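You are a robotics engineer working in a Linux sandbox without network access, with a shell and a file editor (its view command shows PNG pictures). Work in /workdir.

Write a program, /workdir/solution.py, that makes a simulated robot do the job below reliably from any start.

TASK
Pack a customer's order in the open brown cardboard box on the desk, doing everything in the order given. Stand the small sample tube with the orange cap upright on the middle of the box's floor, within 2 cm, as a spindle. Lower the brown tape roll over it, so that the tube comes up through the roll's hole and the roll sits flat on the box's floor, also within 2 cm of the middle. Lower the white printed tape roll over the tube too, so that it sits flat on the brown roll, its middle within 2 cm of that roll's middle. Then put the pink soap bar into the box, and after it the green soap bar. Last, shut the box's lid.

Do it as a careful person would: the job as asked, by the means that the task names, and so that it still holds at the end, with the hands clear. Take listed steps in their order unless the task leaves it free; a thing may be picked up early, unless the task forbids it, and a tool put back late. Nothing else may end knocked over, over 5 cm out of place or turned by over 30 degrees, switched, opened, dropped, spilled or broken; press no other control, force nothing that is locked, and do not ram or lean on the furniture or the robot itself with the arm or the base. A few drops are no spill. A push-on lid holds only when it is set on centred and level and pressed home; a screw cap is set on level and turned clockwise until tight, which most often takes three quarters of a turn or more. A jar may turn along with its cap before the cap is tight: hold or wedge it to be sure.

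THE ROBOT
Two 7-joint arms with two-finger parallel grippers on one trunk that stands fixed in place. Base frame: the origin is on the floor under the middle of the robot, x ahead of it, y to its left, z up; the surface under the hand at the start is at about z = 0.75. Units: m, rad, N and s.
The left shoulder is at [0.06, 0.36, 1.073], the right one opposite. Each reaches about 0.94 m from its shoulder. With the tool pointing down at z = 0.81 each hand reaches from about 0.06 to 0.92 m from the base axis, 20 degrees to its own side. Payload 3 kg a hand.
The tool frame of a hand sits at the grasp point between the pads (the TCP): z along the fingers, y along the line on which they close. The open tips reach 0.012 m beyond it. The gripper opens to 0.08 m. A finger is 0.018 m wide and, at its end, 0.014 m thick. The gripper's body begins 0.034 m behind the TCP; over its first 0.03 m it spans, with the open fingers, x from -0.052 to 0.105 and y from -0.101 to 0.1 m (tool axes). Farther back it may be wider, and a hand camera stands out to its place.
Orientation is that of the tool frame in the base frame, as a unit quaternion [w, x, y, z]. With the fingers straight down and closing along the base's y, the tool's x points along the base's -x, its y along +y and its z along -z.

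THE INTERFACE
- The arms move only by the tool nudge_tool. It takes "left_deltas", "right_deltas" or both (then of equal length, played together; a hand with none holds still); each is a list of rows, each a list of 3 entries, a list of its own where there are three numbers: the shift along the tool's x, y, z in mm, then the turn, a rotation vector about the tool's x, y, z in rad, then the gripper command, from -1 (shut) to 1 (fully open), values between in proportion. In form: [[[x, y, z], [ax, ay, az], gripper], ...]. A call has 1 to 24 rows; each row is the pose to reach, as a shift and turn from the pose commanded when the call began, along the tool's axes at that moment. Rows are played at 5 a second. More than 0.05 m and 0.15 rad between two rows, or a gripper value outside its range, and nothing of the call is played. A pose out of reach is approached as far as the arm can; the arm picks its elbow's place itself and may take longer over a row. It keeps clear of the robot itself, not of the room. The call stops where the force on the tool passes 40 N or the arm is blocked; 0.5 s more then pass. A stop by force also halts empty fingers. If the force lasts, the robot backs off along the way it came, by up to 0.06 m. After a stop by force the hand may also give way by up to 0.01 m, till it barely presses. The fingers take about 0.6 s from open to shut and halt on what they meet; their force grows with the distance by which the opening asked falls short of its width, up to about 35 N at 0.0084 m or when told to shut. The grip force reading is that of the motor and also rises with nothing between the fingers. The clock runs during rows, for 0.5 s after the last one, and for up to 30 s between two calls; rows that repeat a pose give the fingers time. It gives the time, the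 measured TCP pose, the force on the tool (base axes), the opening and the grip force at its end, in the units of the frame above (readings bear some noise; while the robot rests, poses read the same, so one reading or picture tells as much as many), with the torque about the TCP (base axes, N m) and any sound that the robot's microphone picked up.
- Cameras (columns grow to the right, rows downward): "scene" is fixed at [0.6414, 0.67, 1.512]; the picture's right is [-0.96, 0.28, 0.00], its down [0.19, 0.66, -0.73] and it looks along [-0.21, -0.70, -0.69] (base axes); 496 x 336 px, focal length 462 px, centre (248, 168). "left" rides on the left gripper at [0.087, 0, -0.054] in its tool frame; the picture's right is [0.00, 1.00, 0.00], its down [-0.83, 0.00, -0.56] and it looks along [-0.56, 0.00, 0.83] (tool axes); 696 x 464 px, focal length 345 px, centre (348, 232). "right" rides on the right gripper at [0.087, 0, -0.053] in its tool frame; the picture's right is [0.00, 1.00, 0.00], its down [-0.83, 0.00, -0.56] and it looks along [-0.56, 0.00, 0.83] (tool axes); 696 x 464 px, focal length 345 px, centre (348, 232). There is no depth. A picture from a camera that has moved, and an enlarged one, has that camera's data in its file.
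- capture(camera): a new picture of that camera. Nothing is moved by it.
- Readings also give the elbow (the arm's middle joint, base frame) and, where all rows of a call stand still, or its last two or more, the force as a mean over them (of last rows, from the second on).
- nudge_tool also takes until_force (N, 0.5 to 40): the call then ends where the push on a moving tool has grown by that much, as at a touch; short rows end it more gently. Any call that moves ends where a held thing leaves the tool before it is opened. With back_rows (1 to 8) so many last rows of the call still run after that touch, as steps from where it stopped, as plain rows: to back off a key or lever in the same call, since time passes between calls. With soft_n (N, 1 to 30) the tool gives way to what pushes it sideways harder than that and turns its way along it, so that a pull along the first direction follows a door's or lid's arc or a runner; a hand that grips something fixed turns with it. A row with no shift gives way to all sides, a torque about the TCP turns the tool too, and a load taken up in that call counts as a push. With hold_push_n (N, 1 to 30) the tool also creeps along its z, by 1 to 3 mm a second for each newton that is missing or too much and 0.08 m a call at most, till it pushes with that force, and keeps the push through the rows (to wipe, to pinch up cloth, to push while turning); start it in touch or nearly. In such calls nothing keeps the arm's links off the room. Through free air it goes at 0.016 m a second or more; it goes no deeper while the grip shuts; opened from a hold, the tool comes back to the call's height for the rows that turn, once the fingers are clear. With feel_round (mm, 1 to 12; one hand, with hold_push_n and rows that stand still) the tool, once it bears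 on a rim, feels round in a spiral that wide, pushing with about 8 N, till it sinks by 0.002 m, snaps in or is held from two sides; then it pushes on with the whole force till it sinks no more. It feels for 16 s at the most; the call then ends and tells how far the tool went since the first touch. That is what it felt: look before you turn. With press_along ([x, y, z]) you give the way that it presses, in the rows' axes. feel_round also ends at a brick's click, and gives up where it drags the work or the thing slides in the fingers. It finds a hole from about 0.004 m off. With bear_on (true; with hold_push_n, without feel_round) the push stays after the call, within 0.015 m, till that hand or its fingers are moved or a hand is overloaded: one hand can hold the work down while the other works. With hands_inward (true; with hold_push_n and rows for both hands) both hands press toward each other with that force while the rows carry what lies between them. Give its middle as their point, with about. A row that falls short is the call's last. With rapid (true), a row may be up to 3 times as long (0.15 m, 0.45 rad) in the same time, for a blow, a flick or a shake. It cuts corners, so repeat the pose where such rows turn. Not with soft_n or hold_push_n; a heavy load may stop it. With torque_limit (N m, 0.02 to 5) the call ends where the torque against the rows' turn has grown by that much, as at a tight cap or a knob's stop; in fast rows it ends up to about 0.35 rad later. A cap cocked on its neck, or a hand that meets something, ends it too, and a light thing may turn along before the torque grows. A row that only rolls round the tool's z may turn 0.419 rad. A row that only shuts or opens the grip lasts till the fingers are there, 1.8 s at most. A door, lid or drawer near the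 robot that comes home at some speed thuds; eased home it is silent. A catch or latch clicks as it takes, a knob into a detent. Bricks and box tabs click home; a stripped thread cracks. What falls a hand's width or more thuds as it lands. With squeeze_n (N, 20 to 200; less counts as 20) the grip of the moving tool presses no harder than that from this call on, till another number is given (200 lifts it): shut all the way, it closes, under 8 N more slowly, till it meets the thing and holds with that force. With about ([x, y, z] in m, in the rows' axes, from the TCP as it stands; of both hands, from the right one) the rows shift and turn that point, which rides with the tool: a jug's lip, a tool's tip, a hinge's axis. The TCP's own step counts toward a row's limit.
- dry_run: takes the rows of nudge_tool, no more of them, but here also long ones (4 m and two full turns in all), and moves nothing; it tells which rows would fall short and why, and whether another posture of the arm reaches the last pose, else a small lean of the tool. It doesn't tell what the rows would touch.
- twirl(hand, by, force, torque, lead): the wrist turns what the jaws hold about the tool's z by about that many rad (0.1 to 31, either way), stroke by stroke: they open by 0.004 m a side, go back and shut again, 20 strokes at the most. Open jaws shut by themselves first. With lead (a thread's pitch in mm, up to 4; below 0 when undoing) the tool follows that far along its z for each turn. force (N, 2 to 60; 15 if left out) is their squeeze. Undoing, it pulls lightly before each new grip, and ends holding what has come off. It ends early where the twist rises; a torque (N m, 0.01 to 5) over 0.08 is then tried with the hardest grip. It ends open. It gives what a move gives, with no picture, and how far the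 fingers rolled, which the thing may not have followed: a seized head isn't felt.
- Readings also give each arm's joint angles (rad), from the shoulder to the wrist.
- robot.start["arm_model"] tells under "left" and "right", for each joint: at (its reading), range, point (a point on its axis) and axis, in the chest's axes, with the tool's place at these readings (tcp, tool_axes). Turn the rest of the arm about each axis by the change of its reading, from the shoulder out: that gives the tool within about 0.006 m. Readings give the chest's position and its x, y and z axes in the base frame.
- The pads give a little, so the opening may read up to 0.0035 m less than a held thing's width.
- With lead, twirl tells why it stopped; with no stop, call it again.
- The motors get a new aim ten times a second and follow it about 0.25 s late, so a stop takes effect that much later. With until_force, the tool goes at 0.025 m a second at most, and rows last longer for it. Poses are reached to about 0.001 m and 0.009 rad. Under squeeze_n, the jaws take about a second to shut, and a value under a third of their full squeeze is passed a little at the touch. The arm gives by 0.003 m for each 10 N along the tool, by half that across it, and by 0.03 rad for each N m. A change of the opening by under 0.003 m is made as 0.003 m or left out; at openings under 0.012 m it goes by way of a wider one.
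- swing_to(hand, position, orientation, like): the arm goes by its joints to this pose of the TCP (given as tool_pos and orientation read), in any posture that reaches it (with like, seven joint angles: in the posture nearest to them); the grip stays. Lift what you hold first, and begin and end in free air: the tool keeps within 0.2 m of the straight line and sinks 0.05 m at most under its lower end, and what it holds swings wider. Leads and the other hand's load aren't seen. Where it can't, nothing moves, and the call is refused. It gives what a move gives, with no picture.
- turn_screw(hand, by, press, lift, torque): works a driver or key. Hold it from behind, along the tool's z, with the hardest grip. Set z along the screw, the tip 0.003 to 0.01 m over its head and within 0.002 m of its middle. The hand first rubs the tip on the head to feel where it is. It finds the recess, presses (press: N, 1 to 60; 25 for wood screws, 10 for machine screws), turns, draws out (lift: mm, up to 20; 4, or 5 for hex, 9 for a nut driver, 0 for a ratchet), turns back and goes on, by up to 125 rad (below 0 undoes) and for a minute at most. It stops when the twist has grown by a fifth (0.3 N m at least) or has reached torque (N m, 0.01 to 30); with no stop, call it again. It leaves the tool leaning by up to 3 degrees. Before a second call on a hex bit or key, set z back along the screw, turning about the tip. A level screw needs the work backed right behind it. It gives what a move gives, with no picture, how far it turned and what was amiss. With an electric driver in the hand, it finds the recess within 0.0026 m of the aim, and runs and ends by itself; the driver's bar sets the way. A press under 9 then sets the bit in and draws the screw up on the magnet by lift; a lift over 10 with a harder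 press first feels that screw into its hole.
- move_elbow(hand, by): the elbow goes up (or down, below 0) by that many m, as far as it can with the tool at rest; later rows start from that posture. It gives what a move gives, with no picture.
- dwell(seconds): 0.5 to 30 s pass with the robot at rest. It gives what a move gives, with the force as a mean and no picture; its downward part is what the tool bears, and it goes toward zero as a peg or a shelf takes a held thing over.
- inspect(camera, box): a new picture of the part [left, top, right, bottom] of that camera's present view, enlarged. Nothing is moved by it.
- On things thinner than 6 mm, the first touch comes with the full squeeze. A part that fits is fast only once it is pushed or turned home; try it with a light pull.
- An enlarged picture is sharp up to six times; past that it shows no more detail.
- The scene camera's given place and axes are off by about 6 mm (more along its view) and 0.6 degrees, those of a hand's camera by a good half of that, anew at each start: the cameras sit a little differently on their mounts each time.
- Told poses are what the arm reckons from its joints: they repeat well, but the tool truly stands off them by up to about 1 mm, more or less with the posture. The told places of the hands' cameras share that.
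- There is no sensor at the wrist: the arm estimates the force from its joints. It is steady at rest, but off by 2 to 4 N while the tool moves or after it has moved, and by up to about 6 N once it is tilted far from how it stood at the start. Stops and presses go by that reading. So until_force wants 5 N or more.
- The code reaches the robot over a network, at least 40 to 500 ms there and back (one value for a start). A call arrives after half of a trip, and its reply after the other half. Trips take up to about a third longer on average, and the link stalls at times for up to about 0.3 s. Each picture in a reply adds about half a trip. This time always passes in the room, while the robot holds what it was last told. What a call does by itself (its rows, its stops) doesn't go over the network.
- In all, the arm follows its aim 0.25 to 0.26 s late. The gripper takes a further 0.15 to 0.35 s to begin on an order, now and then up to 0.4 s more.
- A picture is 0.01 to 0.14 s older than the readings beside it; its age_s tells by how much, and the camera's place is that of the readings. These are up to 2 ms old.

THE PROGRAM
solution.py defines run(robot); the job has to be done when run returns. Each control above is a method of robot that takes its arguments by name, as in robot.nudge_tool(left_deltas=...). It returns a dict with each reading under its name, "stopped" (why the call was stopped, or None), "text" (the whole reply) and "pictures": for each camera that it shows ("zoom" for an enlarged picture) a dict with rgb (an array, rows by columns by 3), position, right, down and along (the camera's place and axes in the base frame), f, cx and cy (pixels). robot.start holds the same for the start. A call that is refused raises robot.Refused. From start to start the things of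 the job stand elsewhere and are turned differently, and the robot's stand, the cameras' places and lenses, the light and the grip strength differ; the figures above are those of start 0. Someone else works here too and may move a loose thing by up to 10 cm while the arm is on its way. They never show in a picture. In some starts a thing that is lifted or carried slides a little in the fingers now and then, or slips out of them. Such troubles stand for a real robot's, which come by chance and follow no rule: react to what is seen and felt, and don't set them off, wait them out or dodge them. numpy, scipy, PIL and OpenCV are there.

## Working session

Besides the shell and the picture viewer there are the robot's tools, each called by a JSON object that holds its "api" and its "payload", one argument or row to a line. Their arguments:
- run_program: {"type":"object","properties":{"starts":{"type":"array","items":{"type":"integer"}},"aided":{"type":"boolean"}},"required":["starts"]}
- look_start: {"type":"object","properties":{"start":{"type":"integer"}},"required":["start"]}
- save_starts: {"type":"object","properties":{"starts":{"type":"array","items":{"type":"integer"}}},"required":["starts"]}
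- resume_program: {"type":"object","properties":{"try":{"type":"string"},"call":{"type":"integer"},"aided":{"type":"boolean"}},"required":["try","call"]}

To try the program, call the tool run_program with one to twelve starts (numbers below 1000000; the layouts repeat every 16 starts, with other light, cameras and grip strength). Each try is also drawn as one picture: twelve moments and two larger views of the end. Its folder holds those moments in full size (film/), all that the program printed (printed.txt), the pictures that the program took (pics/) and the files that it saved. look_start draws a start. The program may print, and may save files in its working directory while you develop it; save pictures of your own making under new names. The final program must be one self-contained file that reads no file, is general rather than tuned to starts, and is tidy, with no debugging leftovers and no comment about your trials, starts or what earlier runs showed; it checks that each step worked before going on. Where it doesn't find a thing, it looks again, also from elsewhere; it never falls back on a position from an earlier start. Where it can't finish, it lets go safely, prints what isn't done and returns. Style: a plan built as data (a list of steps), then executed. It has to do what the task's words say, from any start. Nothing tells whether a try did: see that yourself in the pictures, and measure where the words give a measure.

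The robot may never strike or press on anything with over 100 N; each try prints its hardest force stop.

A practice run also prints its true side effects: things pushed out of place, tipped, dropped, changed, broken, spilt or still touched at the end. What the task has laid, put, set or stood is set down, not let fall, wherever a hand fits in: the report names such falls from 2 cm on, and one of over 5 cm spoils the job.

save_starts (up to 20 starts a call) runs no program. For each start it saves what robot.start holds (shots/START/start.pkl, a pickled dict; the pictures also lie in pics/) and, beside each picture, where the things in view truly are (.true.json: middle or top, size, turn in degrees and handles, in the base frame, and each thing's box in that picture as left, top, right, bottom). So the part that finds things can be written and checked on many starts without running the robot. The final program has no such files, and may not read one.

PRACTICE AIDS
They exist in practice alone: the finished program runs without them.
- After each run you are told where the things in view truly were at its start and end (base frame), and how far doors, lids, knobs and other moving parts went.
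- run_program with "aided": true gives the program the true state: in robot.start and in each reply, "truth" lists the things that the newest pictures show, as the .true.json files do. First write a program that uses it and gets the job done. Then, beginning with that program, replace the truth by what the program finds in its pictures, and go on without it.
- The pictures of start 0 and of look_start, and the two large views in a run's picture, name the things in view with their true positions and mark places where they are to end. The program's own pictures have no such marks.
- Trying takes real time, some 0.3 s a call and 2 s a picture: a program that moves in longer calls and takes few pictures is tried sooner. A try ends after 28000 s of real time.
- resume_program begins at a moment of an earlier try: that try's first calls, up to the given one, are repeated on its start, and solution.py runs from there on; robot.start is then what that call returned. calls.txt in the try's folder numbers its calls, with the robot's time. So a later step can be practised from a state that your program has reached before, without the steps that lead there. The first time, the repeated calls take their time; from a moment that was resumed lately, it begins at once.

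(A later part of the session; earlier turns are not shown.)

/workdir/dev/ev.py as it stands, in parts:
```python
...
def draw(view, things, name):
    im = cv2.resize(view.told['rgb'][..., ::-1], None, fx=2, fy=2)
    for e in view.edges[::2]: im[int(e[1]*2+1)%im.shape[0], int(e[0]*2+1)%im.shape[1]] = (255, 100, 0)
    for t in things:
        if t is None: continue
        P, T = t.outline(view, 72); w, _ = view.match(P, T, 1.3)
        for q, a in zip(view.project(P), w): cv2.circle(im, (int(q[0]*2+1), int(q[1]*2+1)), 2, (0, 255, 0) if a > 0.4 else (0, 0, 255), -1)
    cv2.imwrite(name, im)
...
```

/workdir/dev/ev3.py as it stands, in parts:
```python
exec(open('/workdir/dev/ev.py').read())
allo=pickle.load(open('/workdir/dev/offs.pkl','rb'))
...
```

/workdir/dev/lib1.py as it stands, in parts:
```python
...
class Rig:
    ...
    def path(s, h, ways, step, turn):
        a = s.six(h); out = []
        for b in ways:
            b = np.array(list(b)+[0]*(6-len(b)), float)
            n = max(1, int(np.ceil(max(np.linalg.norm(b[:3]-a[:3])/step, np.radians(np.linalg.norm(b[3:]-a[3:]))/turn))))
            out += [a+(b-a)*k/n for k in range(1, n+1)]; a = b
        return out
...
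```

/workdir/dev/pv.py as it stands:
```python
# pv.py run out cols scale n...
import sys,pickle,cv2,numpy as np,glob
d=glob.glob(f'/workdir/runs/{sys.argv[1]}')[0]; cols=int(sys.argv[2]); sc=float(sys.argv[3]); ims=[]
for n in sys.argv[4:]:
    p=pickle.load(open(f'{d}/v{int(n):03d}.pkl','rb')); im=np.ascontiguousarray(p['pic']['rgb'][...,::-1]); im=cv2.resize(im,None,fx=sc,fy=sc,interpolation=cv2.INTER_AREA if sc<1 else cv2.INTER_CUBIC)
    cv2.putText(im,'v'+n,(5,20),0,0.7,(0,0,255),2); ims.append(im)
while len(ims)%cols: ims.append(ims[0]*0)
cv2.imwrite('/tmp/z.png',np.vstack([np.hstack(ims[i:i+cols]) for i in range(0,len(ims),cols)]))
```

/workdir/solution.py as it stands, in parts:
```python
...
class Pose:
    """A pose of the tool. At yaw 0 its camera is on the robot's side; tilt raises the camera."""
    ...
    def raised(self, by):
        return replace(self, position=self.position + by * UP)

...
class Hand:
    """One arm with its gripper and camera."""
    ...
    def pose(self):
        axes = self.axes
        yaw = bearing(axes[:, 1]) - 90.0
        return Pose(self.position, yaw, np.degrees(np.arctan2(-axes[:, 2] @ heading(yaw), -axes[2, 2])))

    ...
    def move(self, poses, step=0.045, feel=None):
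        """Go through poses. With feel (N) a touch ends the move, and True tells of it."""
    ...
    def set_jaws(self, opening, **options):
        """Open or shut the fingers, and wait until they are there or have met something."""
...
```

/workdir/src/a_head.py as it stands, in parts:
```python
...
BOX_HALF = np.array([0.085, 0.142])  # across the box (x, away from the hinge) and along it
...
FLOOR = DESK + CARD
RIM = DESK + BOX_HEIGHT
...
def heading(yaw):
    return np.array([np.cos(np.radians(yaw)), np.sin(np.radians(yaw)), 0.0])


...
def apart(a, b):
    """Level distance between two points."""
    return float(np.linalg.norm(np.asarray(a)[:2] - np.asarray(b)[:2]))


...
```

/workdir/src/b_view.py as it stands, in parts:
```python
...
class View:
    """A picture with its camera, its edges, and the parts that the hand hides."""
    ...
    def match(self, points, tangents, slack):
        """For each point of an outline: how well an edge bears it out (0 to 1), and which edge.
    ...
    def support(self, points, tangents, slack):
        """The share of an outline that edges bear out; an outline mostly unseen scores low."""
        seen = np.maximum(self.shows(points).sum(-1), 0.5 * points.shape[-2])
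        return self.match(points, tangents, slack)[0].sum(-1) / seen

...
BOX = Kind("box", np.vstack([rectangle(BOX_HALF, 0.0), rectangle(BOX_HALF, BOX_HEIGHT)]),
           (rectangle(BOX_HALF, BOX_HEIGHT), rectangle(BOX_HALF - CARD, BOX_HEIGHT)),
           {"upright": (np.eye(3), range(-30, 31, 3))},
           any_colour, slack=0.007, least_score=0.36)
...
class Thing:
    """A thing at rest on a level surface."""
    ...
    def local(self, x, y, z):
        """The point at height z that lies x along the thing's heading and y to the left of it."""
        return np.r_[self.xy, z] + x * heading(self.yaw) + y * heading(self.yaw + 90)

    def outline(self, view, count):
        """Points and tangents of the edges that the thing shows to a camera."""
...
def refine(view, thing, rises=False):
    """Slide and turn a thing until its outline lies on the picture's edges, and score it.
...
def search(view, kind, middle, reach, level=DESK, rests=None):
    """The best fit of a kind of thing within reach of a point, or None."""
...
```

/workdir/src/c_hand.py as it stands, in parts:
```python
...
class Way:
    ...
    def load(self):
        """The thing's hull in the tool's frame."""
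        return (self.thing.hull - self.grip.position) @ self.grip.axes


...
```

View /workdir/runs/011_start36/film.png

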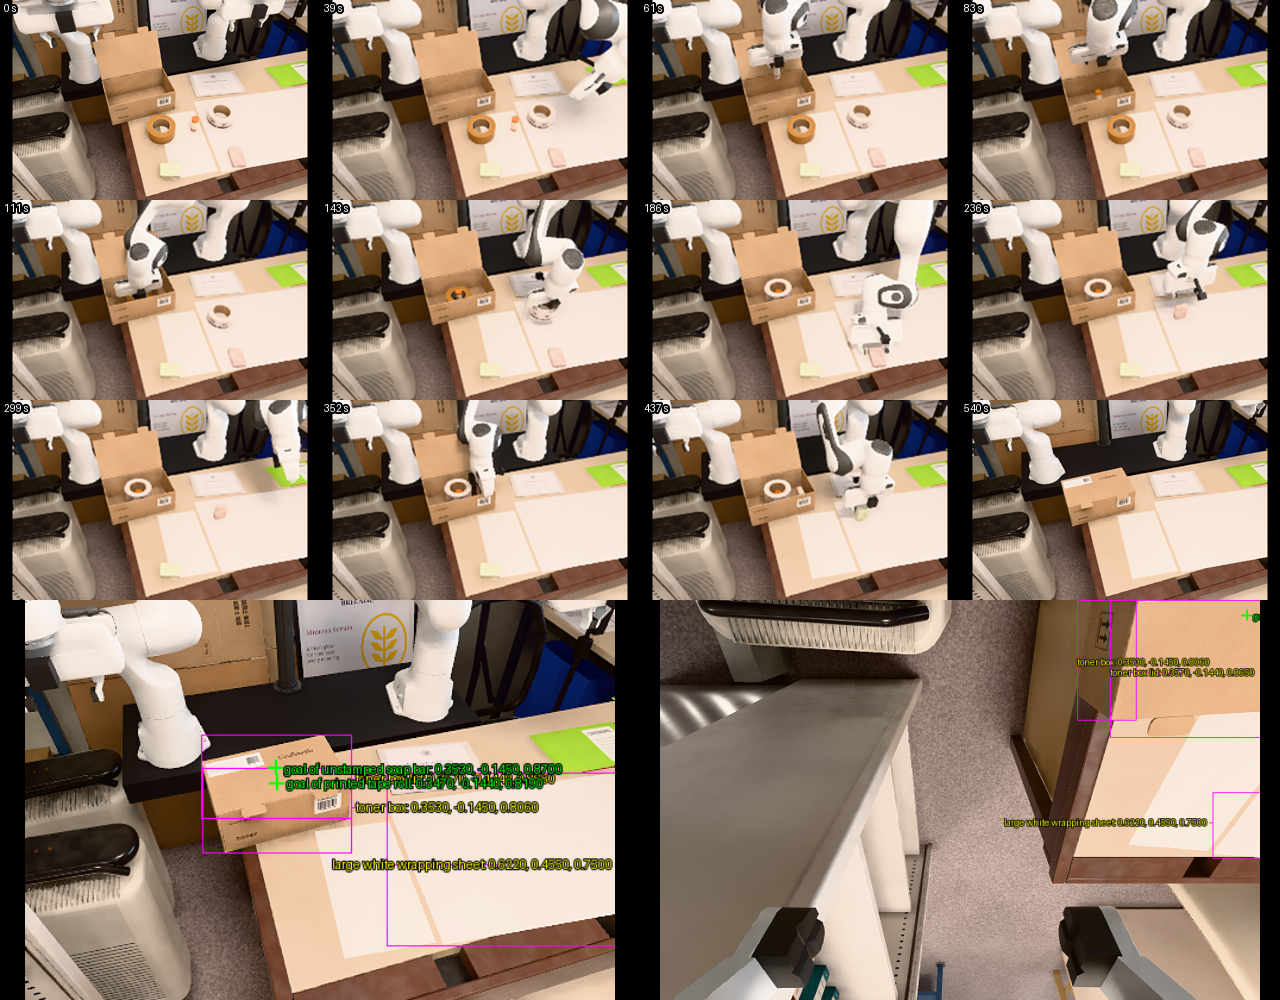

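```bash
cd /workdir && python3 - <<'EOF'
import pickle
for n in range(44,55):
    d=pickle.load(open(f'runs/011_start36/v{n:03d}.pkl','rb'))
    print(n, d['pose'][0], d['pose'][1], round(d['pose'][2]), round(d['pose'][3]), [(t['name'], t.get('centre'), t.get('yaw'), t.get('tilt')) for t in d['truth'] if 'toner' in t['name']])
EOF
grep -H thud runs/011_*/log.txt | cut -c1-200; python3 dev/pv.py 011_start36 2 1.0 16 17 44 52
```

```text
44 left [0.5259 0.1751 0.9028] 0 0 [('toner box', [0.349, -0.142, 0.806], 93.0, 0), ('toner box lid', [0.217, -0.148, 0.94], None, None)]
45 left [ 0.3617 -0.0428  0.9743] -87 0 [('toner box', [0.349, -0.142, 0.806], 93.0, 0), ('toner box lid', [0.217, -0.148, 0.94], None, None)]
46 right [ 0.3849 -0.1397  1.0244] 3 27 [('toner box', [0.349, -0.142, 0.806], 93.0, 0), ('toner box lid', [0.217, -0.148, 0.94], None, None)]
47 right [ 0.72   -0.0854  0.8497] 74 -15 [('toner box', [0.349, -0.142, 0.806], 93.0, 0), ('toner box lid', [0.217, -0.148, 0.94], None, None)]
48 left [0.5801 0.0535 0.8476] 30 42 [('toner box', [0.349, -0.142, 0.806], 93.0, 0), ('toner box lid', [0.217, -0.148, 0.94], None, None)]
49 left [0.5316 0.1756 0.9028] 0 0 [('toner box', [0.353, -0.145, 0.806], 94.0, 0), ('toner box lid', [0.215, -0.153, 0.936], None, None)]
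50 left [ 0.3716 -0.238   0.9728] -88 0 [('toner box', [0.353, -0.145, 0.806], 94.0, 0), ('toner box lid', [0.215, -0.153, 0.936], None, None)]
51 right [ 0.3859 -0.1392  1.0223] 3 27 [('toner box', [0.353, -0.145, 0.806], 94.0, 0), ('toner box lid', [0.215, -0.153, 0.936], None, None)]
52 left [ 0.1568 -0.1583  1.0663] -176 0 [('toner box', [0.353, -0.145, 0.806], 94.0, 0), ('toner box lid', [0.215, -0.153, 0.936], None, None)]
53 right [ 0.3915 -0.141   1.0249] 4 27 [('toner box', [0.353, -0.145, 0.806], 94.0, 0), ('toner box lid', [0.215, -0.153, 0.936], None, None)]
54 right [ 0.391  -0.1417  1.0237] 4 27 [('toner box', [0.353, -0.145, 0.806], 94.0, 0), ('toner box lid', [0.357, -0.144, 0.865], None, None)]
runs/011_start34/log.txt:    [347] l [ 0.3578 -0.0947  0.8793] w=0.0 F=[-0.1, 0.9, 0.9] stopped in row 20 (left hand): the force on t ['heard: thud']
runs/011_start36/log.txt:    [523] l [ 0.4221 -0.1397  0.8793] w=0.0 F=[0.7, -1.5, 1.1] stopped in row 20 (left hand): the force on t ['heard: thud']
```

View /tmp/z.png

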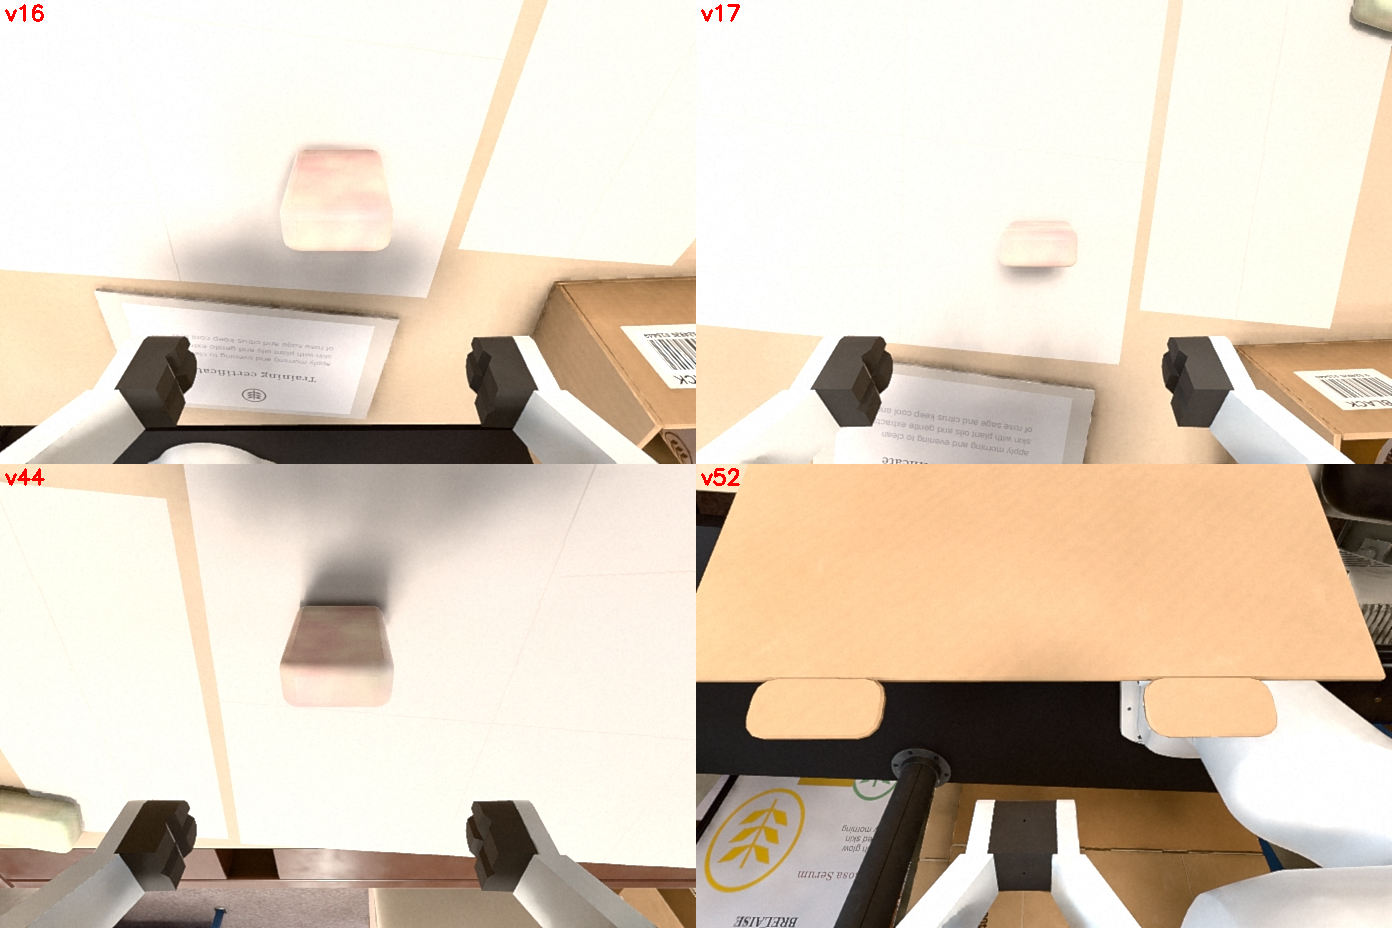

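```bash
cd /workdir && awk '$2>400 && $2<435' runs/011_start36/calls.txt; cat > /tmp/tail.py <<'EOF'

def run(robot):
    hand = Hand(robot, "left"); hand.opening = 0.0
    def show(tag):
        o = robot.capture(camera="scene")
        print(tag, hand.position, round(hand.pose.yaw), round(hand.pose.tilt), "elbow", o["left_elbow"], o["left_joint angles"], [(t['centre']) for t in o['truth'] if 'toner' in t['name'] and 'centre' in t])
    show("start")
    goal = Pose(np.array([0.532, 0.176, 0.854]), 0.0, -48.0)
    route = hand.route([hand.pose, goal], 0.03)
    for i in range(0, len(route), 3):
        hand.move(route[i:i+3]); show(i)
    hand.move([goal.raised(-0.04)]); show("down")
    hand.set_jaws(0.063); hand.move([goal.raised(0.05)]); show("up")
    route = hand.route([hand.pose, Pose(np.array([0.532, 0.176, 0.903]), 0.0, 0.0)], 0.03)
    for i in range(0, len(route), 3):
        hand.move(route[i:i+3]); show(i)
    import pickle; pickle.dump(robot.start.get("arm_model"), open("arm.pkl", "wb"))
EOF
cat src/*.py /tmp/tail.py > solution.py; python3 -c "
import pickle; s=pickle.load(open('shots/0/start.pkl','rb')); import pprint; pprint.pprint(s['arm_model']['left'],width=200)"
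```

```text
182 403.5 s nudge_tool
183 403.8 s capture
184 405.2 s dry_run
185 409.0 s nudge_tool
186 410.9 s nudge_tool
187 412.8 s nudge_tool
188 413.9 s nudge_tool
189 415.3 s nudge_tool
190 419.3 s nudge_tool
191 422.1 s nudge_tool
192 424.2 s nudge_tool
193 425.8 s nudge_tool
194 427.1 s nudge_tool
195 428.6 s nudge_tool
196 429.0 s dry_run
197 431.7 s nudge_tool
198 432.1 s capture
199 433.0 s dry_run
{'at': [0.233, 0.15411, 0.07313, 1.44932, -0.01117, 1.53886, 0.30508],
 'axis': [[0.0, 0.0, -1.0], [0.2309, 0.973, 0.0], [-0.1494, 0.0354, -0.9881], [0.3004, 0.9537, -0.0112], [-0.9532, 0.3006, 0.0323], [0.3008, 0.9537, 0.0], [0.0003, -0.0001, 1.0]],
 'point': [[0.06, 0.36, 0.0], [0.06, 0.36, 0.0], [0.1072, 0.3488, 0.3123], [0.1849, 0.3242, 0.2996], [0.5538, 0.2088, 0.3697], [0.5538, 0.2088, 0.3697], [0.6377, 0.1823, 0.2627]],
 'range': [[-2.86234, 2.86234], [-1.72788, 1.72788], [-2.86234, 2.86234], [0.10472, 3.03687], [-2.86234, 2.86234], [-0.57596, 3.12414], [-3.64774, 2.07694]],
 'slides': [False, False, False, False, False, False, False],
 'tcp': [0.6376, 0.1823, 0.1627],
 'tool_axes': [[-1.0, 0.0004, 0.0003], [0.0004, 1.0, 0.0001], [-0.0003, 0.0001, -1.0]]}
```

{"api": "resume_program", "payload": {
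  "try": "011_start36",
  "call": 189,
  "aided": true
}}

```text
start 36: the program crashed; ended at 416 s after 1 calls; force stops 0; side effects: soap bar is still touched; picture: runs/012_start36/film.png
truly, at the start (base frame, m): emulsion sample tube middle [0.559, 0.042, 0.788], turned 135.0 degrees; brown tape roll middle [0.535, -0.092, 0.774], turned 72.0 degrees; printed tape roll middle [0.533, 0.176, 0.774], turned -78.0 degrees; unstamped soap bar middle [0.731, 0.146, 0.762], turned 168.0 degrees; toner box middle [0.349, -0.142, 0.806], turned 93.0 degrees; unstamped soap bar middle [0.712, -0.11, 0.762], turned 73.0 degrees; toner box lid middle [0.218, -0.148, 0.94], turned to 120.0 degrees (shut 0.0, open 130.0)
truly, at the end (base frame, m): emulsion sample tube middle [0.348, -0.141, 0.791], turned 136.0 degrees; brown tape roll middle [0.342, -0.14, 0.778], turned 81.0 degrees; printed tape roll middle [0.345, -0.141, 0.826], turned -55.0 degrees; unstamped soap bar middle [0.362, -0.043, 0.792], turned 101.0 degrees; toner box middle [0.349, -0.142, 0.806], turned 93.0 degrees; unstamped soap bar middle [0.557, 0.041, 0.812], turned 30.0 degrees; toner box lid middle [0.217, -0.148, 0.94], turned to 120.1 degrees (shut 0.0, open 130.0); wrapping paper offcut middle [0.6, -0.012, 0.75], its own corners [[0.741, -0.112, 0.75], [0.757, 0.058, 0.75], [0.459, 0.087, 0.75], [0.442, -0.082, 0.75]], 100% lying open; certificate holder middle [0.318, 0.26, 0.752], turned 82.0 degrees; large white wrapping sheet middle [0.622, 0.455, 0.75], its own corners [[0.766, 0.069, 0.75], [0.836, 0.806, 0.75], [0.478, 0.84, 0.751], [0.407, 0.104, 0.75]], 100% lying open
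truly, parts that move: toner box lid turns from 0 (shut) to 130 (open) degrees: 120 at the start, 120 to 120.1 on the way, 120.1 at the end
Traceback (most recent call last):
  File "solution.py", line 1119, in run
    show("start")
    ~~~~^^^^^^^^^
  File "solution.py", line 1118, in show
    print(tag, hand.position, round(hand.pose.yaw), round(hand.pose.tilt), "elbow", o["left_elbow"], o["left_joint angles"], [(t['centre']) for t in o['truth'] if 'toner' in t['name'] and 'centre' in t])
                                                                                    ~^^^^^^^^^^^^^^
KeyError: 'left_elbow'
```

```bash
cd /workdir && sed -i 's/o\["left_elbow"\], o\["left_joint angles"\]/hand.readings["left_elbow"], hand.readings["left_joint angles"]/' /tmp/tail.py && cat src/*.py /tmp/tail.py > solution.py
```

```text
(no output)
```

{"api": "resume_program", "payload": {
  "try": "011_start36",
  "call": 189,
  "aided": true
}}

```text
start 36: the program ran to its end; ended at 434 s after 18 calls; force stops 0; side effects: none; picture: runs/013_start36/film.png
truly, at the start (base frame, m): emulsion sample tube middle [0.559, 0.042, 0.788], turned 135.0 degrees; brown tape roll middle [0.535, -0.092, 0.774], turned 72.0 degrees; printed tape roll middle [0.533, 0.176, 0.774], turned -78.0 degrees; unstamped soap bar middle [0.731, 0.146, 0.762], turned 168.0 degrees; toner box middle [0.349, -0.142, 0.806], turned 93.0 degrees; unstamped soap bar middle [0.712, -0.11, 0.762], turned 73.0 degrees; toner box lid middle [0.218, -0.148, 0.94], turned to 120.0 degrees (shut 0.0, open 130.0)
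truly, at the end (base frame, m): emulsion sample tube middle [0.348, -0.141, 0.791], turned 136.0 degrees; brown tape roll middle [0.342, -0.14, 0.778], turned 81.0 degrees; printed tape roll middle [0.345, -0.141, 0.826], turned -55.0 degrees; unstamped soap bar middle [0.362, -0.043, 0.792], turned 101.0 degrees; toner box middle [0.349, -0.142, 0.806], turned 93.0 degrees; unstamped soap bar middle [0.539, 0.175, 0.788], turned 7.0 degrees; toner box lid middle [0.217, -0.148, 0.94], turned to 120.1 degrees (shut 0.0, open 130.0); wrapping paper offcut middle [0.6, -0.012, 0.75], its own corners [[0.741, -0.112, 0.75], [0.757, 0.058, 0.75], [0.459, 0.087, 0.75], [0.442, -0.082, 0.75]], 100% lying open; certificate holder middle [0.318, 0.26, 0.752], turned 82.0 degrees; large white wrapping sheet middle [0.622, 0.455, 0.75], its own corners [[0.766, 0.069, 0.75], [0.836, 0.806, 0.75], [0.478, 0.84, 0.751], [0.407, 0.104, 0.75]], 100% lying open
truly, parts that move: toner box lid turns from 0 (shut) to 130 (open) degrees: 120 at the start, 120 to 120.1 on the way, 120.1 at the end
start [0.5795 0.0536 0.8177] 30 42 elbow [0.2792, 0.1549, 1.202] [-2.199, -0.972, 2.384, 1.538, 1.075, 1.621, 0.367] [[0.349, -0.142, 0.806], [0.217, -0.148, 0.94]]
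0 [0.5679 0.0841 0.8269] 23 19 elbow [0.2089, 0.1268, 1.2471] [-1.902, -0.84, 2.224, 1.857, 0.956, 1.223, 0.246] [[0.349, -0.142, 0.806], [0.217, -0.148, 0.94]]
3 [0.5562 0.1153 0.8366] 15 -3 elbow [0.141, 0.1121, 1.27] [-1.609, -0.777, 2.091, 2.162, 0.981, 0.757, 0.099] [[0.349, -0.142, 0.806], [0.217, -0.148, 0.94]]
6 [0.5432 0.1445 0.8443] 7 -26 elbow [0.1211, 0.1211, 1.288] [-1.552, -0.679, 2.218, 2.372, 1.286, 0.162, -0.267] [[0.349, -0.142, 0.806], [0.217, -0.148, 0.94]]
9 [0.5323 0.177  0.8544] 0 -48 elbow [0.042, 0.059, 1.1981] [-1.257, -1.061, 1.981, 2.381, 2.567, 0.286, -1.326] [[0.349, -0.142, 0.806], [0.217, -0.148, 0.94]]
down [0.5316 0.1756 0.8139] 0 -48 elbow [0.0391, 0.0441, 1.154] [-1.271, -1.194, 2.047, 2.349, 2.677, 0.342, -1.312] [[0.349, -0.142, 0.806], [0.217, -0.148, 0.94]]
up [0.5332 0.1768 0.9046] 0 -48 elbow [0.0391, 0.0851, 1.2479] [-1.206, -0.908, 1.88, 2.414, 2.421, 0.223, -1.323] [[0.349, -0.142, 0.806], [0.217, -0.148, 0.94]]
0 [0.5324 0.1757 0.9038] 0 -24 elbow [0.102, 0.1809, 1.3431] [-1.372, -0.461, 1.944, 2.519, 1.037, 0.194, -0.314] [[0.349, -0.142, 0.806], [0.217, -0.148, 0.94]]
3 [0.532  0.1764 0.9027] 0 0 elbow [0.121, 0.169, 1.3309] [-1.471, -0.548, 1.852, 2.323, 0.756, 0.81, -0.148] [[0.349, -0.142, 0.806], [0.217, -0.148, 0.94]]
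```

```bash
cd /workdir && sed -n '/way pink/,$p' runs/011_start35/log.txt | cut -c1-200; grep -h "soap bar\|way" runs/011_start34/log.txt | cut -c1-150
```

```text
  [144] way pink  left grip [0.736 0.064 0.768] -57/-15 -> [0.542 0.295 0.768] 0/-15 cpu 0.4
    v15 pink  lyi s=0.62 [0.722 0.087] yaw 122 err [-0.1  1. ] z [0.75, 0.774] tilt 0
  [150] way pink  left grip [0.736 0.065 0.768] -58/-15 -> [0.542 0.295 0.768] 0/-15 cpu 0.5
    [160] l [0.7355 0.0649 0.768 ] w=0.0522 F=[-0.1, -0.7, -1.4]  
    [161] l [0.7355 0.0649 0.7683] w=0.0522 F=[-1.1, -0.8, -0.4]  
    [170] l [0.5426 0.2955 0.7682] w=0.0519 F=[-0.5, 0.0, -0.6] stopped in row 6 (left hand): the force on th 
    [172] l [0.5425 0.2955 0.7682] w=0.0629 F=[-0.4, -0.2, -1.1]  
  [174] way pink  left grip [0.542 0.295 0.768] 0/42 -> [0.516 0.295 0.814] 60/-48 cpu 0.3
    v16 green none
    v16 pink  lyi s=0.82 [0.517 0.295] yaw 1 err [-0.4  0.1] z [0.75, 0.774] tilt 0
  [177] way pink  left grip [0.543 0.295 0.768] 1/42 -> [0.516 0.295 0.814] 60/-48 cpu 0.2
    [186] l [0.5428 0.2952 0.7683] w=0.0519 F=[0.0, -1.4, -0.4]  
    [187] l [0.5427 0.2952 0.7683] w=0.0519 F=[0.1, -1.4, -0.3]  
    [196] l [0.5164 0.2962 0.8146] w=0.0519 F=[1.1, -1.1, 1.7] stopped in row 6 (left hand): the force on th 
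    [198] l [0.5163 0.2961 0.8146] w=0.0629 F=[1.0, -1.0, 0.9]  
  [200] way pink  left grip [0.516 0.295 0.823] 60/0 -> [0.331 0.061 0.827] -90/0 cpu 0.0
    v17 green none
    v17 pink  upr s=0.38 [0.519 0.301] yaw 58 err [ 0.  -0.3] z [0.75, 0.826] tilt 90
    v18 pink  none
    v18 pink  upr s=0.66 [0.52 0.3 ] yaw 60 err [ 1.  -0.5] z [0.75, 0.826] tilt 90
  [206] way pink  left grip [0.52  0.3   0.823] 60/0 -> [0.331 0.061 0.827] -90/0 cpu 0.0
    v19 green none
    v19 pink  upr s=0.45 [0.519 0.301] yaw 59 err [0.  0.1] z [0.75, 0.826] tilt 90
  [209] way pink  left grip [0.519 0.301 0.823] 59/0 -> [0.331 0.061 0.827] -90/0 cpu 0.0
    [218] l [0.5188 0.3012 0.8231] w=0.0516 F=[0.5, 0.4, -0.4]  
    [219] l [0.5188 0.3012 0.8231] w=0.0516 F=[0.5, 0.5, -0.4]  
    v20 box upr s=0.68 [ 0.312 -0.028] yaw -0 err [-0.9  4.2] z [0.75, 0.863] tilt 0
    [236] l [0.3309 0.0605 0.8304] w=0.0626 F=[0.5, -2.0, -1.7]  
    v21 box upr s=0.65 [ 0.313 -0.037] yaw -0 err [ 0.5 -4.6] z [0.75, 0.863] tilt 0
    v21 pink  upr s=0.67 [0.332 0.059] yaw 92 err [ 0.8 -0.9] z [0.754, 0.83] tilt 90
Done: put the pink soap bar into the box.
  [246] way green right grip [ 0.675 -0.095  0.768] 179/42 -> [ 0.507 -0.048  0.814] 150/-48 cpu 0.2
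    v22 green lyi s=0.74 [ 0.701 -0.093] yaw -1 err [-0.2  1.2] z [0.75, 0.774] tilt 0
  [254] way green right grip [ 0.675 -0.092  0.768] 179/42 -> [ 0.507 -0.048  0.814] 150/-48 cpu 0.2
    [263] r [ 0.6745 -0.0923  0.7679] w=0.0522 F=[-1.7, 1.0, -2.9]  
    [264] r [ 0.6745 -0.0923  0.7679] w=0.0522 F=[-1.7, 1.1, -2.9]  
    [267] r [ 0.5862 -0.0693  0.8654] w=0.0 F=[-0.3, 1.6, -2.1] stopped in row 8 (right hand): the held thing 
Trouble with 'put the green soap bar into the box': the green soap bar slipped out of the fingers.
    [269] r [ 0.5859 -0.0694  0.8653] w=0.0632 F=[-0.3, 1.5, -2.3]  
    v23 box upr s=0.71 [ 0.313 -0.037] yaw -0 err [-0.3 -4.6] z [0.75, 0.863] tilt 0
    v24 box upr s=0.64 [ 0.313 -0.033] yaw -0 err [-0.1 -0.7] z [0.75, 0.863] tilt 0
    v25 green none
    v25 green lyi s=0.79 [ 0.616 -0.072] yaw 3 err [1.  0.9] z [0.75, 0.774] tilt 0
  [295] way green right grip [ 0.59  -0.073  0.768] -177/42 -> [ 0.507 -0.048  0.814] 150/-48 cpu 0.1
    v26 green lyi s=0.67 [ 0.615 -0.072] yaw 3 err [-0.1  1. ] z [0.75, 0.774] tilt 0
  [300] way green right grip [ 0.589 -0.073  0.768] -177/42 -> [ 0.507 -0.048  0.814] 150/-48 cpu 0.2
    [309] r [ 0.5891 -0.0729  0.7682] w=0.0522 F=[0.6, -0.8, -2.3]  
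    [310] r [ 0.5891 -0.0729  0.7682] w=0.0522 F=[0.7, -0.7, -2.1]  
    [319] r [ 0.5075 -0.0483  0.8155] w=0.0522 F=[0.7, 2.8, -0.3] stopped in row 6 (right hand): the force on t 
    [320] r [ 0.5076 -0.0484  0.8155] w=0.0632 F=[0.9, 3.3, -1.2]  
  [323] way green right grip [ 0.507 -0.048  0.823] 150/0 -> [ 0.331 -0.131  0.827] 90/0 cpu 0.0
    v27 green upr s=0.77 [ 0.502 -0.046] yaw 149 err [-0.3  1.3] z [0.75, 0.826] tilt 90
  [325] way green right grip [ 0.502 -0.046  0.823] 149/0 -> [ 0.331 -0.131  0.827] 90/0 cpu 0.0
    [333] r [ 0.502  -0.0455  0.8233] w=0.0516 F=[-0.2, 0.4, -0.1]  
    [334] r [ 0.502  -0.0455  0.8233] w=0.0516 F=[-0.3, 0.5, -0.1]  
    v28 box upr s=0.80 [ 0.314 -0.031] yaw -0 err [1.3 0.6] z [0.75, 0.863] tilt 0
    [347] r [ 0.3319 -0.131   0.836 ] w=0.0516 F=[-0.5, 2.0, -1.0] stopped in row 3 (right hand): the force on t 
    [348] r [ 0.3318 -0.1307  0.8361] w=0.0626 F=[-0.9, 1.9, -2.3]  
    v29 box upr s=0.68 [ 0.314 -0.036] yaw -0 err [ 0.8 -4.4] z [0.75, 0.863] tilt 0
    v29 green upr s=0.61 [ 0.332 -0.132] yaw 89 err [ 0.4 -1. ] z [0.754, 0.83] tilt 90
Done: put the green soap bar into the box.
    [383] l [ 0.3819 -0.0371  0.8792] w=0.0 F=[1.1, 0.3, 1.0] stopped in row 19 (left hand): the force on t 
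    v31 box upr s=0.28 [ 0.312 -0.031] yaw 0 err [-0.6  1. ] z [0.75, 0.863] tilt 0
    v31 white none
Done: shut the lid.
  [21] way tube left grip [0.458 0.076 0.815] 2/15 -> [ 0.288 -0.097  0.819] 2/15 cpu 0.1
  [33] way tube left grip [0.455 0.075 0.815] 2/15 -> [ 0.288 -0.097  0.819] 2/15 cpu 0.1
  [77] way brown right grip [ 0.629 -0.08   0.797] 2/15 -> [ 0.287 -0.097  0.801] 2/15 cpu 0.1
  [81] way brown right grip [ 0.629 -0.08   0.797] 2/15 -> [ 0.287 -0.097  0.801] 2/15 cpu 0.1
  [124] way white left grip [0.495 0.196 0.797] 2/15 -> [ 0.289 -0.098  0.849] 2/15 cpu 0.1
  [128] way white left grip [0.495 0.196 0.797] 2/15 -> [ 0.289 -0.098  0.849] 2/15 cpu 0.1
  [162] way pink  left grip [0.702 0.144 0.768] -178/42 -> [0.458 0.076 0.814] -180/-48 cpu 0.2
  [171] way pink  left grip [0.708 0.145 0.768] -178/42 -> [0.458 0.076 0.814] -180/-48 cpu 0.3
  [196] way pink  left grip [0.458 0.076 0.823] -180/0 -> [0.302 0.002 0.827] -88/0 cpu 0.0
  [199] way pink  left grip [0.453 0.077 0.823] -179/0 -> [0.302 0.002 0.827] -88/0 cpu 0.0
Done: put the pink soap bar into the box.
  [237] way green right grip [ 0.735 -0.064  0.768] 112/42 -> [0.458 0.076 0.814] 150/-48 cpu 0.3
  [244] way green right grip [ 0.736 -0.065  0.768] 112/42 -> [0.458 0.076 0.814] 150/-48 cpu 0.3
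  [276] way green left grip [0.458 0.076 0.823] -30/0 -> [ 0.31  -0.194  0.827] -88/0 cpu 0.0
  [280] way green left grip [0.452 0.081 0.823] -31/0 -> [ 0.31  -0.194  0.827] -88/0 cpu 0.0
Done: put the green soap bar into the box.
```

```bash
cd /workdir && cat > /tmp/t.py <<'EOF'
import sys; sys.path.insert(0,'/workdir/dev')
from ev import *
for n in (20,21,23,24,29):
    d=pickle.load(open(f'/workdir/runs/011_start35/v{n:03d}.pkl','rb'))
    v=View(d['pic'],d['offset'],d['hidden'])
    box=search(v,BOX,(0.313,-0.032),0.13)
    out=[]
    for dy in (-0.004,0,0.004):
        b=replace(box,xy=np.array([0.313,-0.032+dy])); r=refine(v,b)
        out.append((round(v.support(*b.outline(v,72),1.2),2), np.round((r.xy-[0.313,-0.032])*1000,1), round(r.score,2)))
    print(n,np.round((box.xy-[0.313,-0.032])*1000,1),round(box.score,2),out)
    if n==21: draw(v,[box],'/tmp/z.png')
EOF
python3 /tmp/t.py
```

```text
20 [-0.8  1. ] 0.75 [(np.float64(0.37), array([-0.9, -2.7]), 0.7), (np.float64(0.51), array([-0.8,  1. ]), 0.75), (np.float64(0.47), array([-0.9,  4.2]), 0.68)]
21 [ 0.6 -4.6] 0.66 [(np.float64(0.57), array([ 0. , -4.6]), 0.62), (np.float64(0.53), array([ 0.1, -0.5]), 0.57), (np.float64(0.36), array([ 0.1, -0.5]), 0.57)]
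23 [-0.3 -4.6] 0.71 [(np.float64(0.64), array([-0.3, -4.6]), 0.71), (np.float64(0.58), array([-0.3, -0.8]), 0.65), (np.float64(0.44), array([-0.3, -0.8]), 0.66)]
24 [-0.1 -0.7] 0.64 [(np.float64(0.55), array([-0.5, -4.6]), 0.57), (np.float64(0.6), array([-0.1, -0.7]), 0.64), (np.float64(0.46), array([-0.1, -0.7]), 0.64)]
29 [ 0.8 -4.4] 0.68 [(np.float64(0.56), array([ 0.7, -4.4]), 0.67), (np.float64(0.53), array([ 0.8, -0.5]), 0.67), (np.float64(0.36), array([ 0.8, -0.5]), 0.67)]
```

View /tmp/z.png

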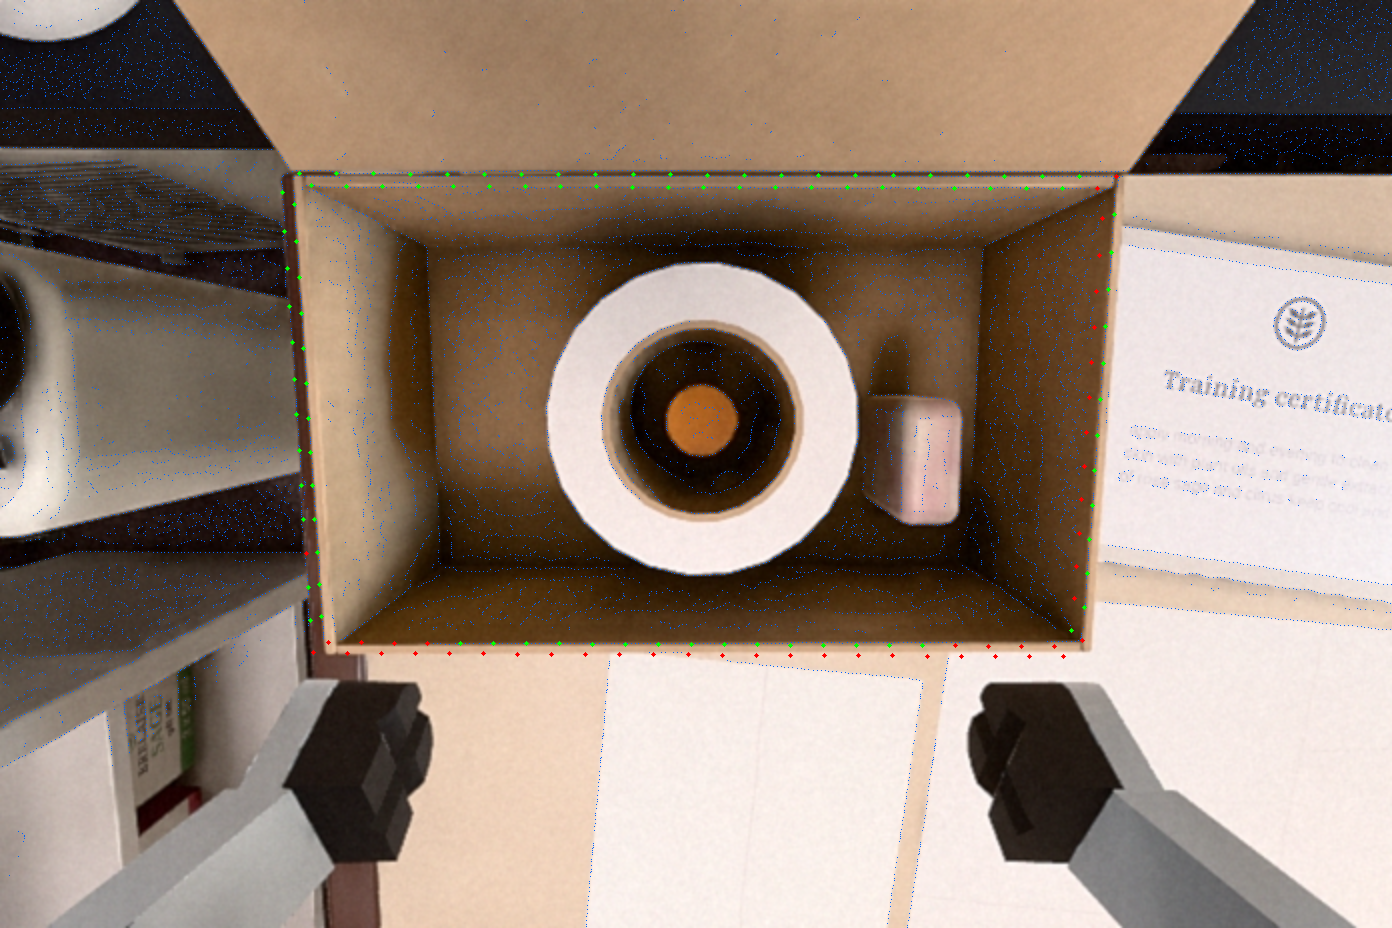

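```bash
cd /workdir && cat > /tmp/t.py <<'EOF'
import sys; sys.path.insert(0,'/workdir/dev')
from ev import *
np.set_printoptions(precision=2, suppress=True, linewidth=220)
offs=np.arange(-8,5.1,0.5)*1e-3
acc={}
for f in sorted(glob.glob('/workdir/runs/011_*/v*.pkl')):
    d=pickle.load(open(f,'rb'))
    if abs(d['pose'][3]-27)>1 or abs(d['pose'][2])>6 or d['pose'][1][2]>1.04 or d['pose'][1][0]>0.42: continue
    t=[t for t in d['truth'] if t['name']=='toner box']; l=[t for t in d['truth'] if t['name']=='toner box lid']
    if not t or l[0]['centre'][2]<0.9: continue
    t=t[0]; v=View(d['pic'],d['offset'],d['hidden'])
    b=Thing(BOX,'upright',np.array(t['centre'][:2]),t['yaw']-90); b=refine(v,b)
    if apart(b.xy,t['centre'])>0.002: continue
    for z,zn in ((RIM,'rim'),(FLOOR,'floor')):
      for name,(ax,sg) in dict(front=(0,1),back=(0,-1),left=(1,1),right=(1,-1)).items():
        row=[]
        for o in offs:
            s=np.linspace(-0.9,0.9,30)*BOX_HALF[1-ax]
            P=np.array([b.local(*( (sg*(BOX_HALF[0]+o),u) if ax==0 else (u,sg*(BOX_HALF[1]+o))),z) for u in s])
            row.append(v.match(P,heading(b.yaw+(90 if ax==0 else 0)),0.6)[0].mean())
        acc.setdefault((zn,name),[]).append(row)
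print(t)
print('            ',' '.join(f'{o*1000:4.1f}' for o in offs))
for k,r in acc.items(): print(f'{k[0]:5} {k[1]:6}',' '.join(f'{x:4.2f}' for x in np.mean(r,0)),len(r))
EOF
python3 /tmp/t.py
```

```text
Traceback (most recent call last):
  File "/tmp/t.py", line 12, in <module>
    b=Thing(BOX,'upright',np.array(t['centre'][:2]),t['yaw']-90); b=refine(v,b)
                                   ~^^^^^^^^^^
KeyError: 'centre'
```

```bash
cd /workdir && sed -i "s/if t\['name'\]=='toner box'\]/if t['name']=='toner box' and 'centre' in t]/" /tmp/t.py && python3 /tmp/t.py
```

```text
[{'name': 'toner box', 'centre': [0.353, -0.145, 0.806], 'size': [0.284, 0.17, 0.113], 'yaw': 94.0, 'tilt': 0, 'foot_top_z': [0.75, 0.863]}]
             -8.0 -7.5 -7.0 -6.5 -6.0 -5.5 -5.0 -4.5 -4.0 -3.5 -3.0 -2.5 -2.0 -1.5 -1.0 -0.5  0.0  0.5  1.0  1.5  2.0  2.5  3.0  3.5  4.0  4.5  5.0
rim   front  0.01 0.00 0.00 0.00 0.00 0.01 0.09 0.35 0.60 0.42 0.13 0.01 0.00 0.02 0.05 0.05 0.04 0.02 0.00 0.00 0.01 0.01 0.01 0.01 0.01 0.01 0.02 27
rim   back   0.13 0.10 0.06 0.02 0.01 0.06 0.22 0.43 0.45 0.21 0.08 0.06 0.06 0.19 0.36 0.42 0.48 0.47 0.44 0.37 0.15 0.01 0.00 0.01 0.01 0.02 0.02 27
rim   left   0.01 0.01 0.00 0.00 0.00 0.01 0.12 0.42 0.63 0.43 0.14 0.02 0.00 0.02 0.06 0.09 0.05 0.01 0.00 0.00 0.00 0.00 0.00 0.00 0.00 0.00 0.00 27
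rim   right  0.01 0.01 0.00 0.00 0.00 0.01 0.07 0.25 0.37 0.27 0.10 0.02 0.01 0.02 0.17 0.50 0.59 0.33 0.07 0.00 0.01 0.03 0.08 0.10 0.08 0.06 0.04 27
floor front  0.18 0.12 0.07 0.04 0.03 0.03 0.04 0.07 0.13 0.19 0.23 0.24 0.20 0.16 0.13 0.12 0.13 0.13 0.14 0.14 0.14 0.13 0.12 0.10 0.07 0.06 0.05 27
floor back   0.10 0.07 0.05 0.05 0.07 0.10 0.15 0.21 0.26 0.24 0.18 0.12 0.09 0.08 0.08 0.10 0.13 0.17 0.21 0.23 0.22 0.19 0.16 0.13 0.10 0.08 0.07 27
floor left   0.04 0.04 0.04 0.04 0.04 0.05 0.12 0.28 0.44 0.47 0.34 0.17 0.09 0.05 0.03 0.02 0.02 0.04 0.08 0.13 0.16 0.17 0.14 0.11 0.08 0.07 0.07 27
floor right  0.06 0.04 0.03 0.02 0.02 0.02 0.08 0.21 0.40 0.49 0.40 0.25 0.14 0.08 0.05 0.03 0.03 0.03 0.04 0.06 0.09 0.10 0.11 0.10 0.09 0.09 0.09 27
```

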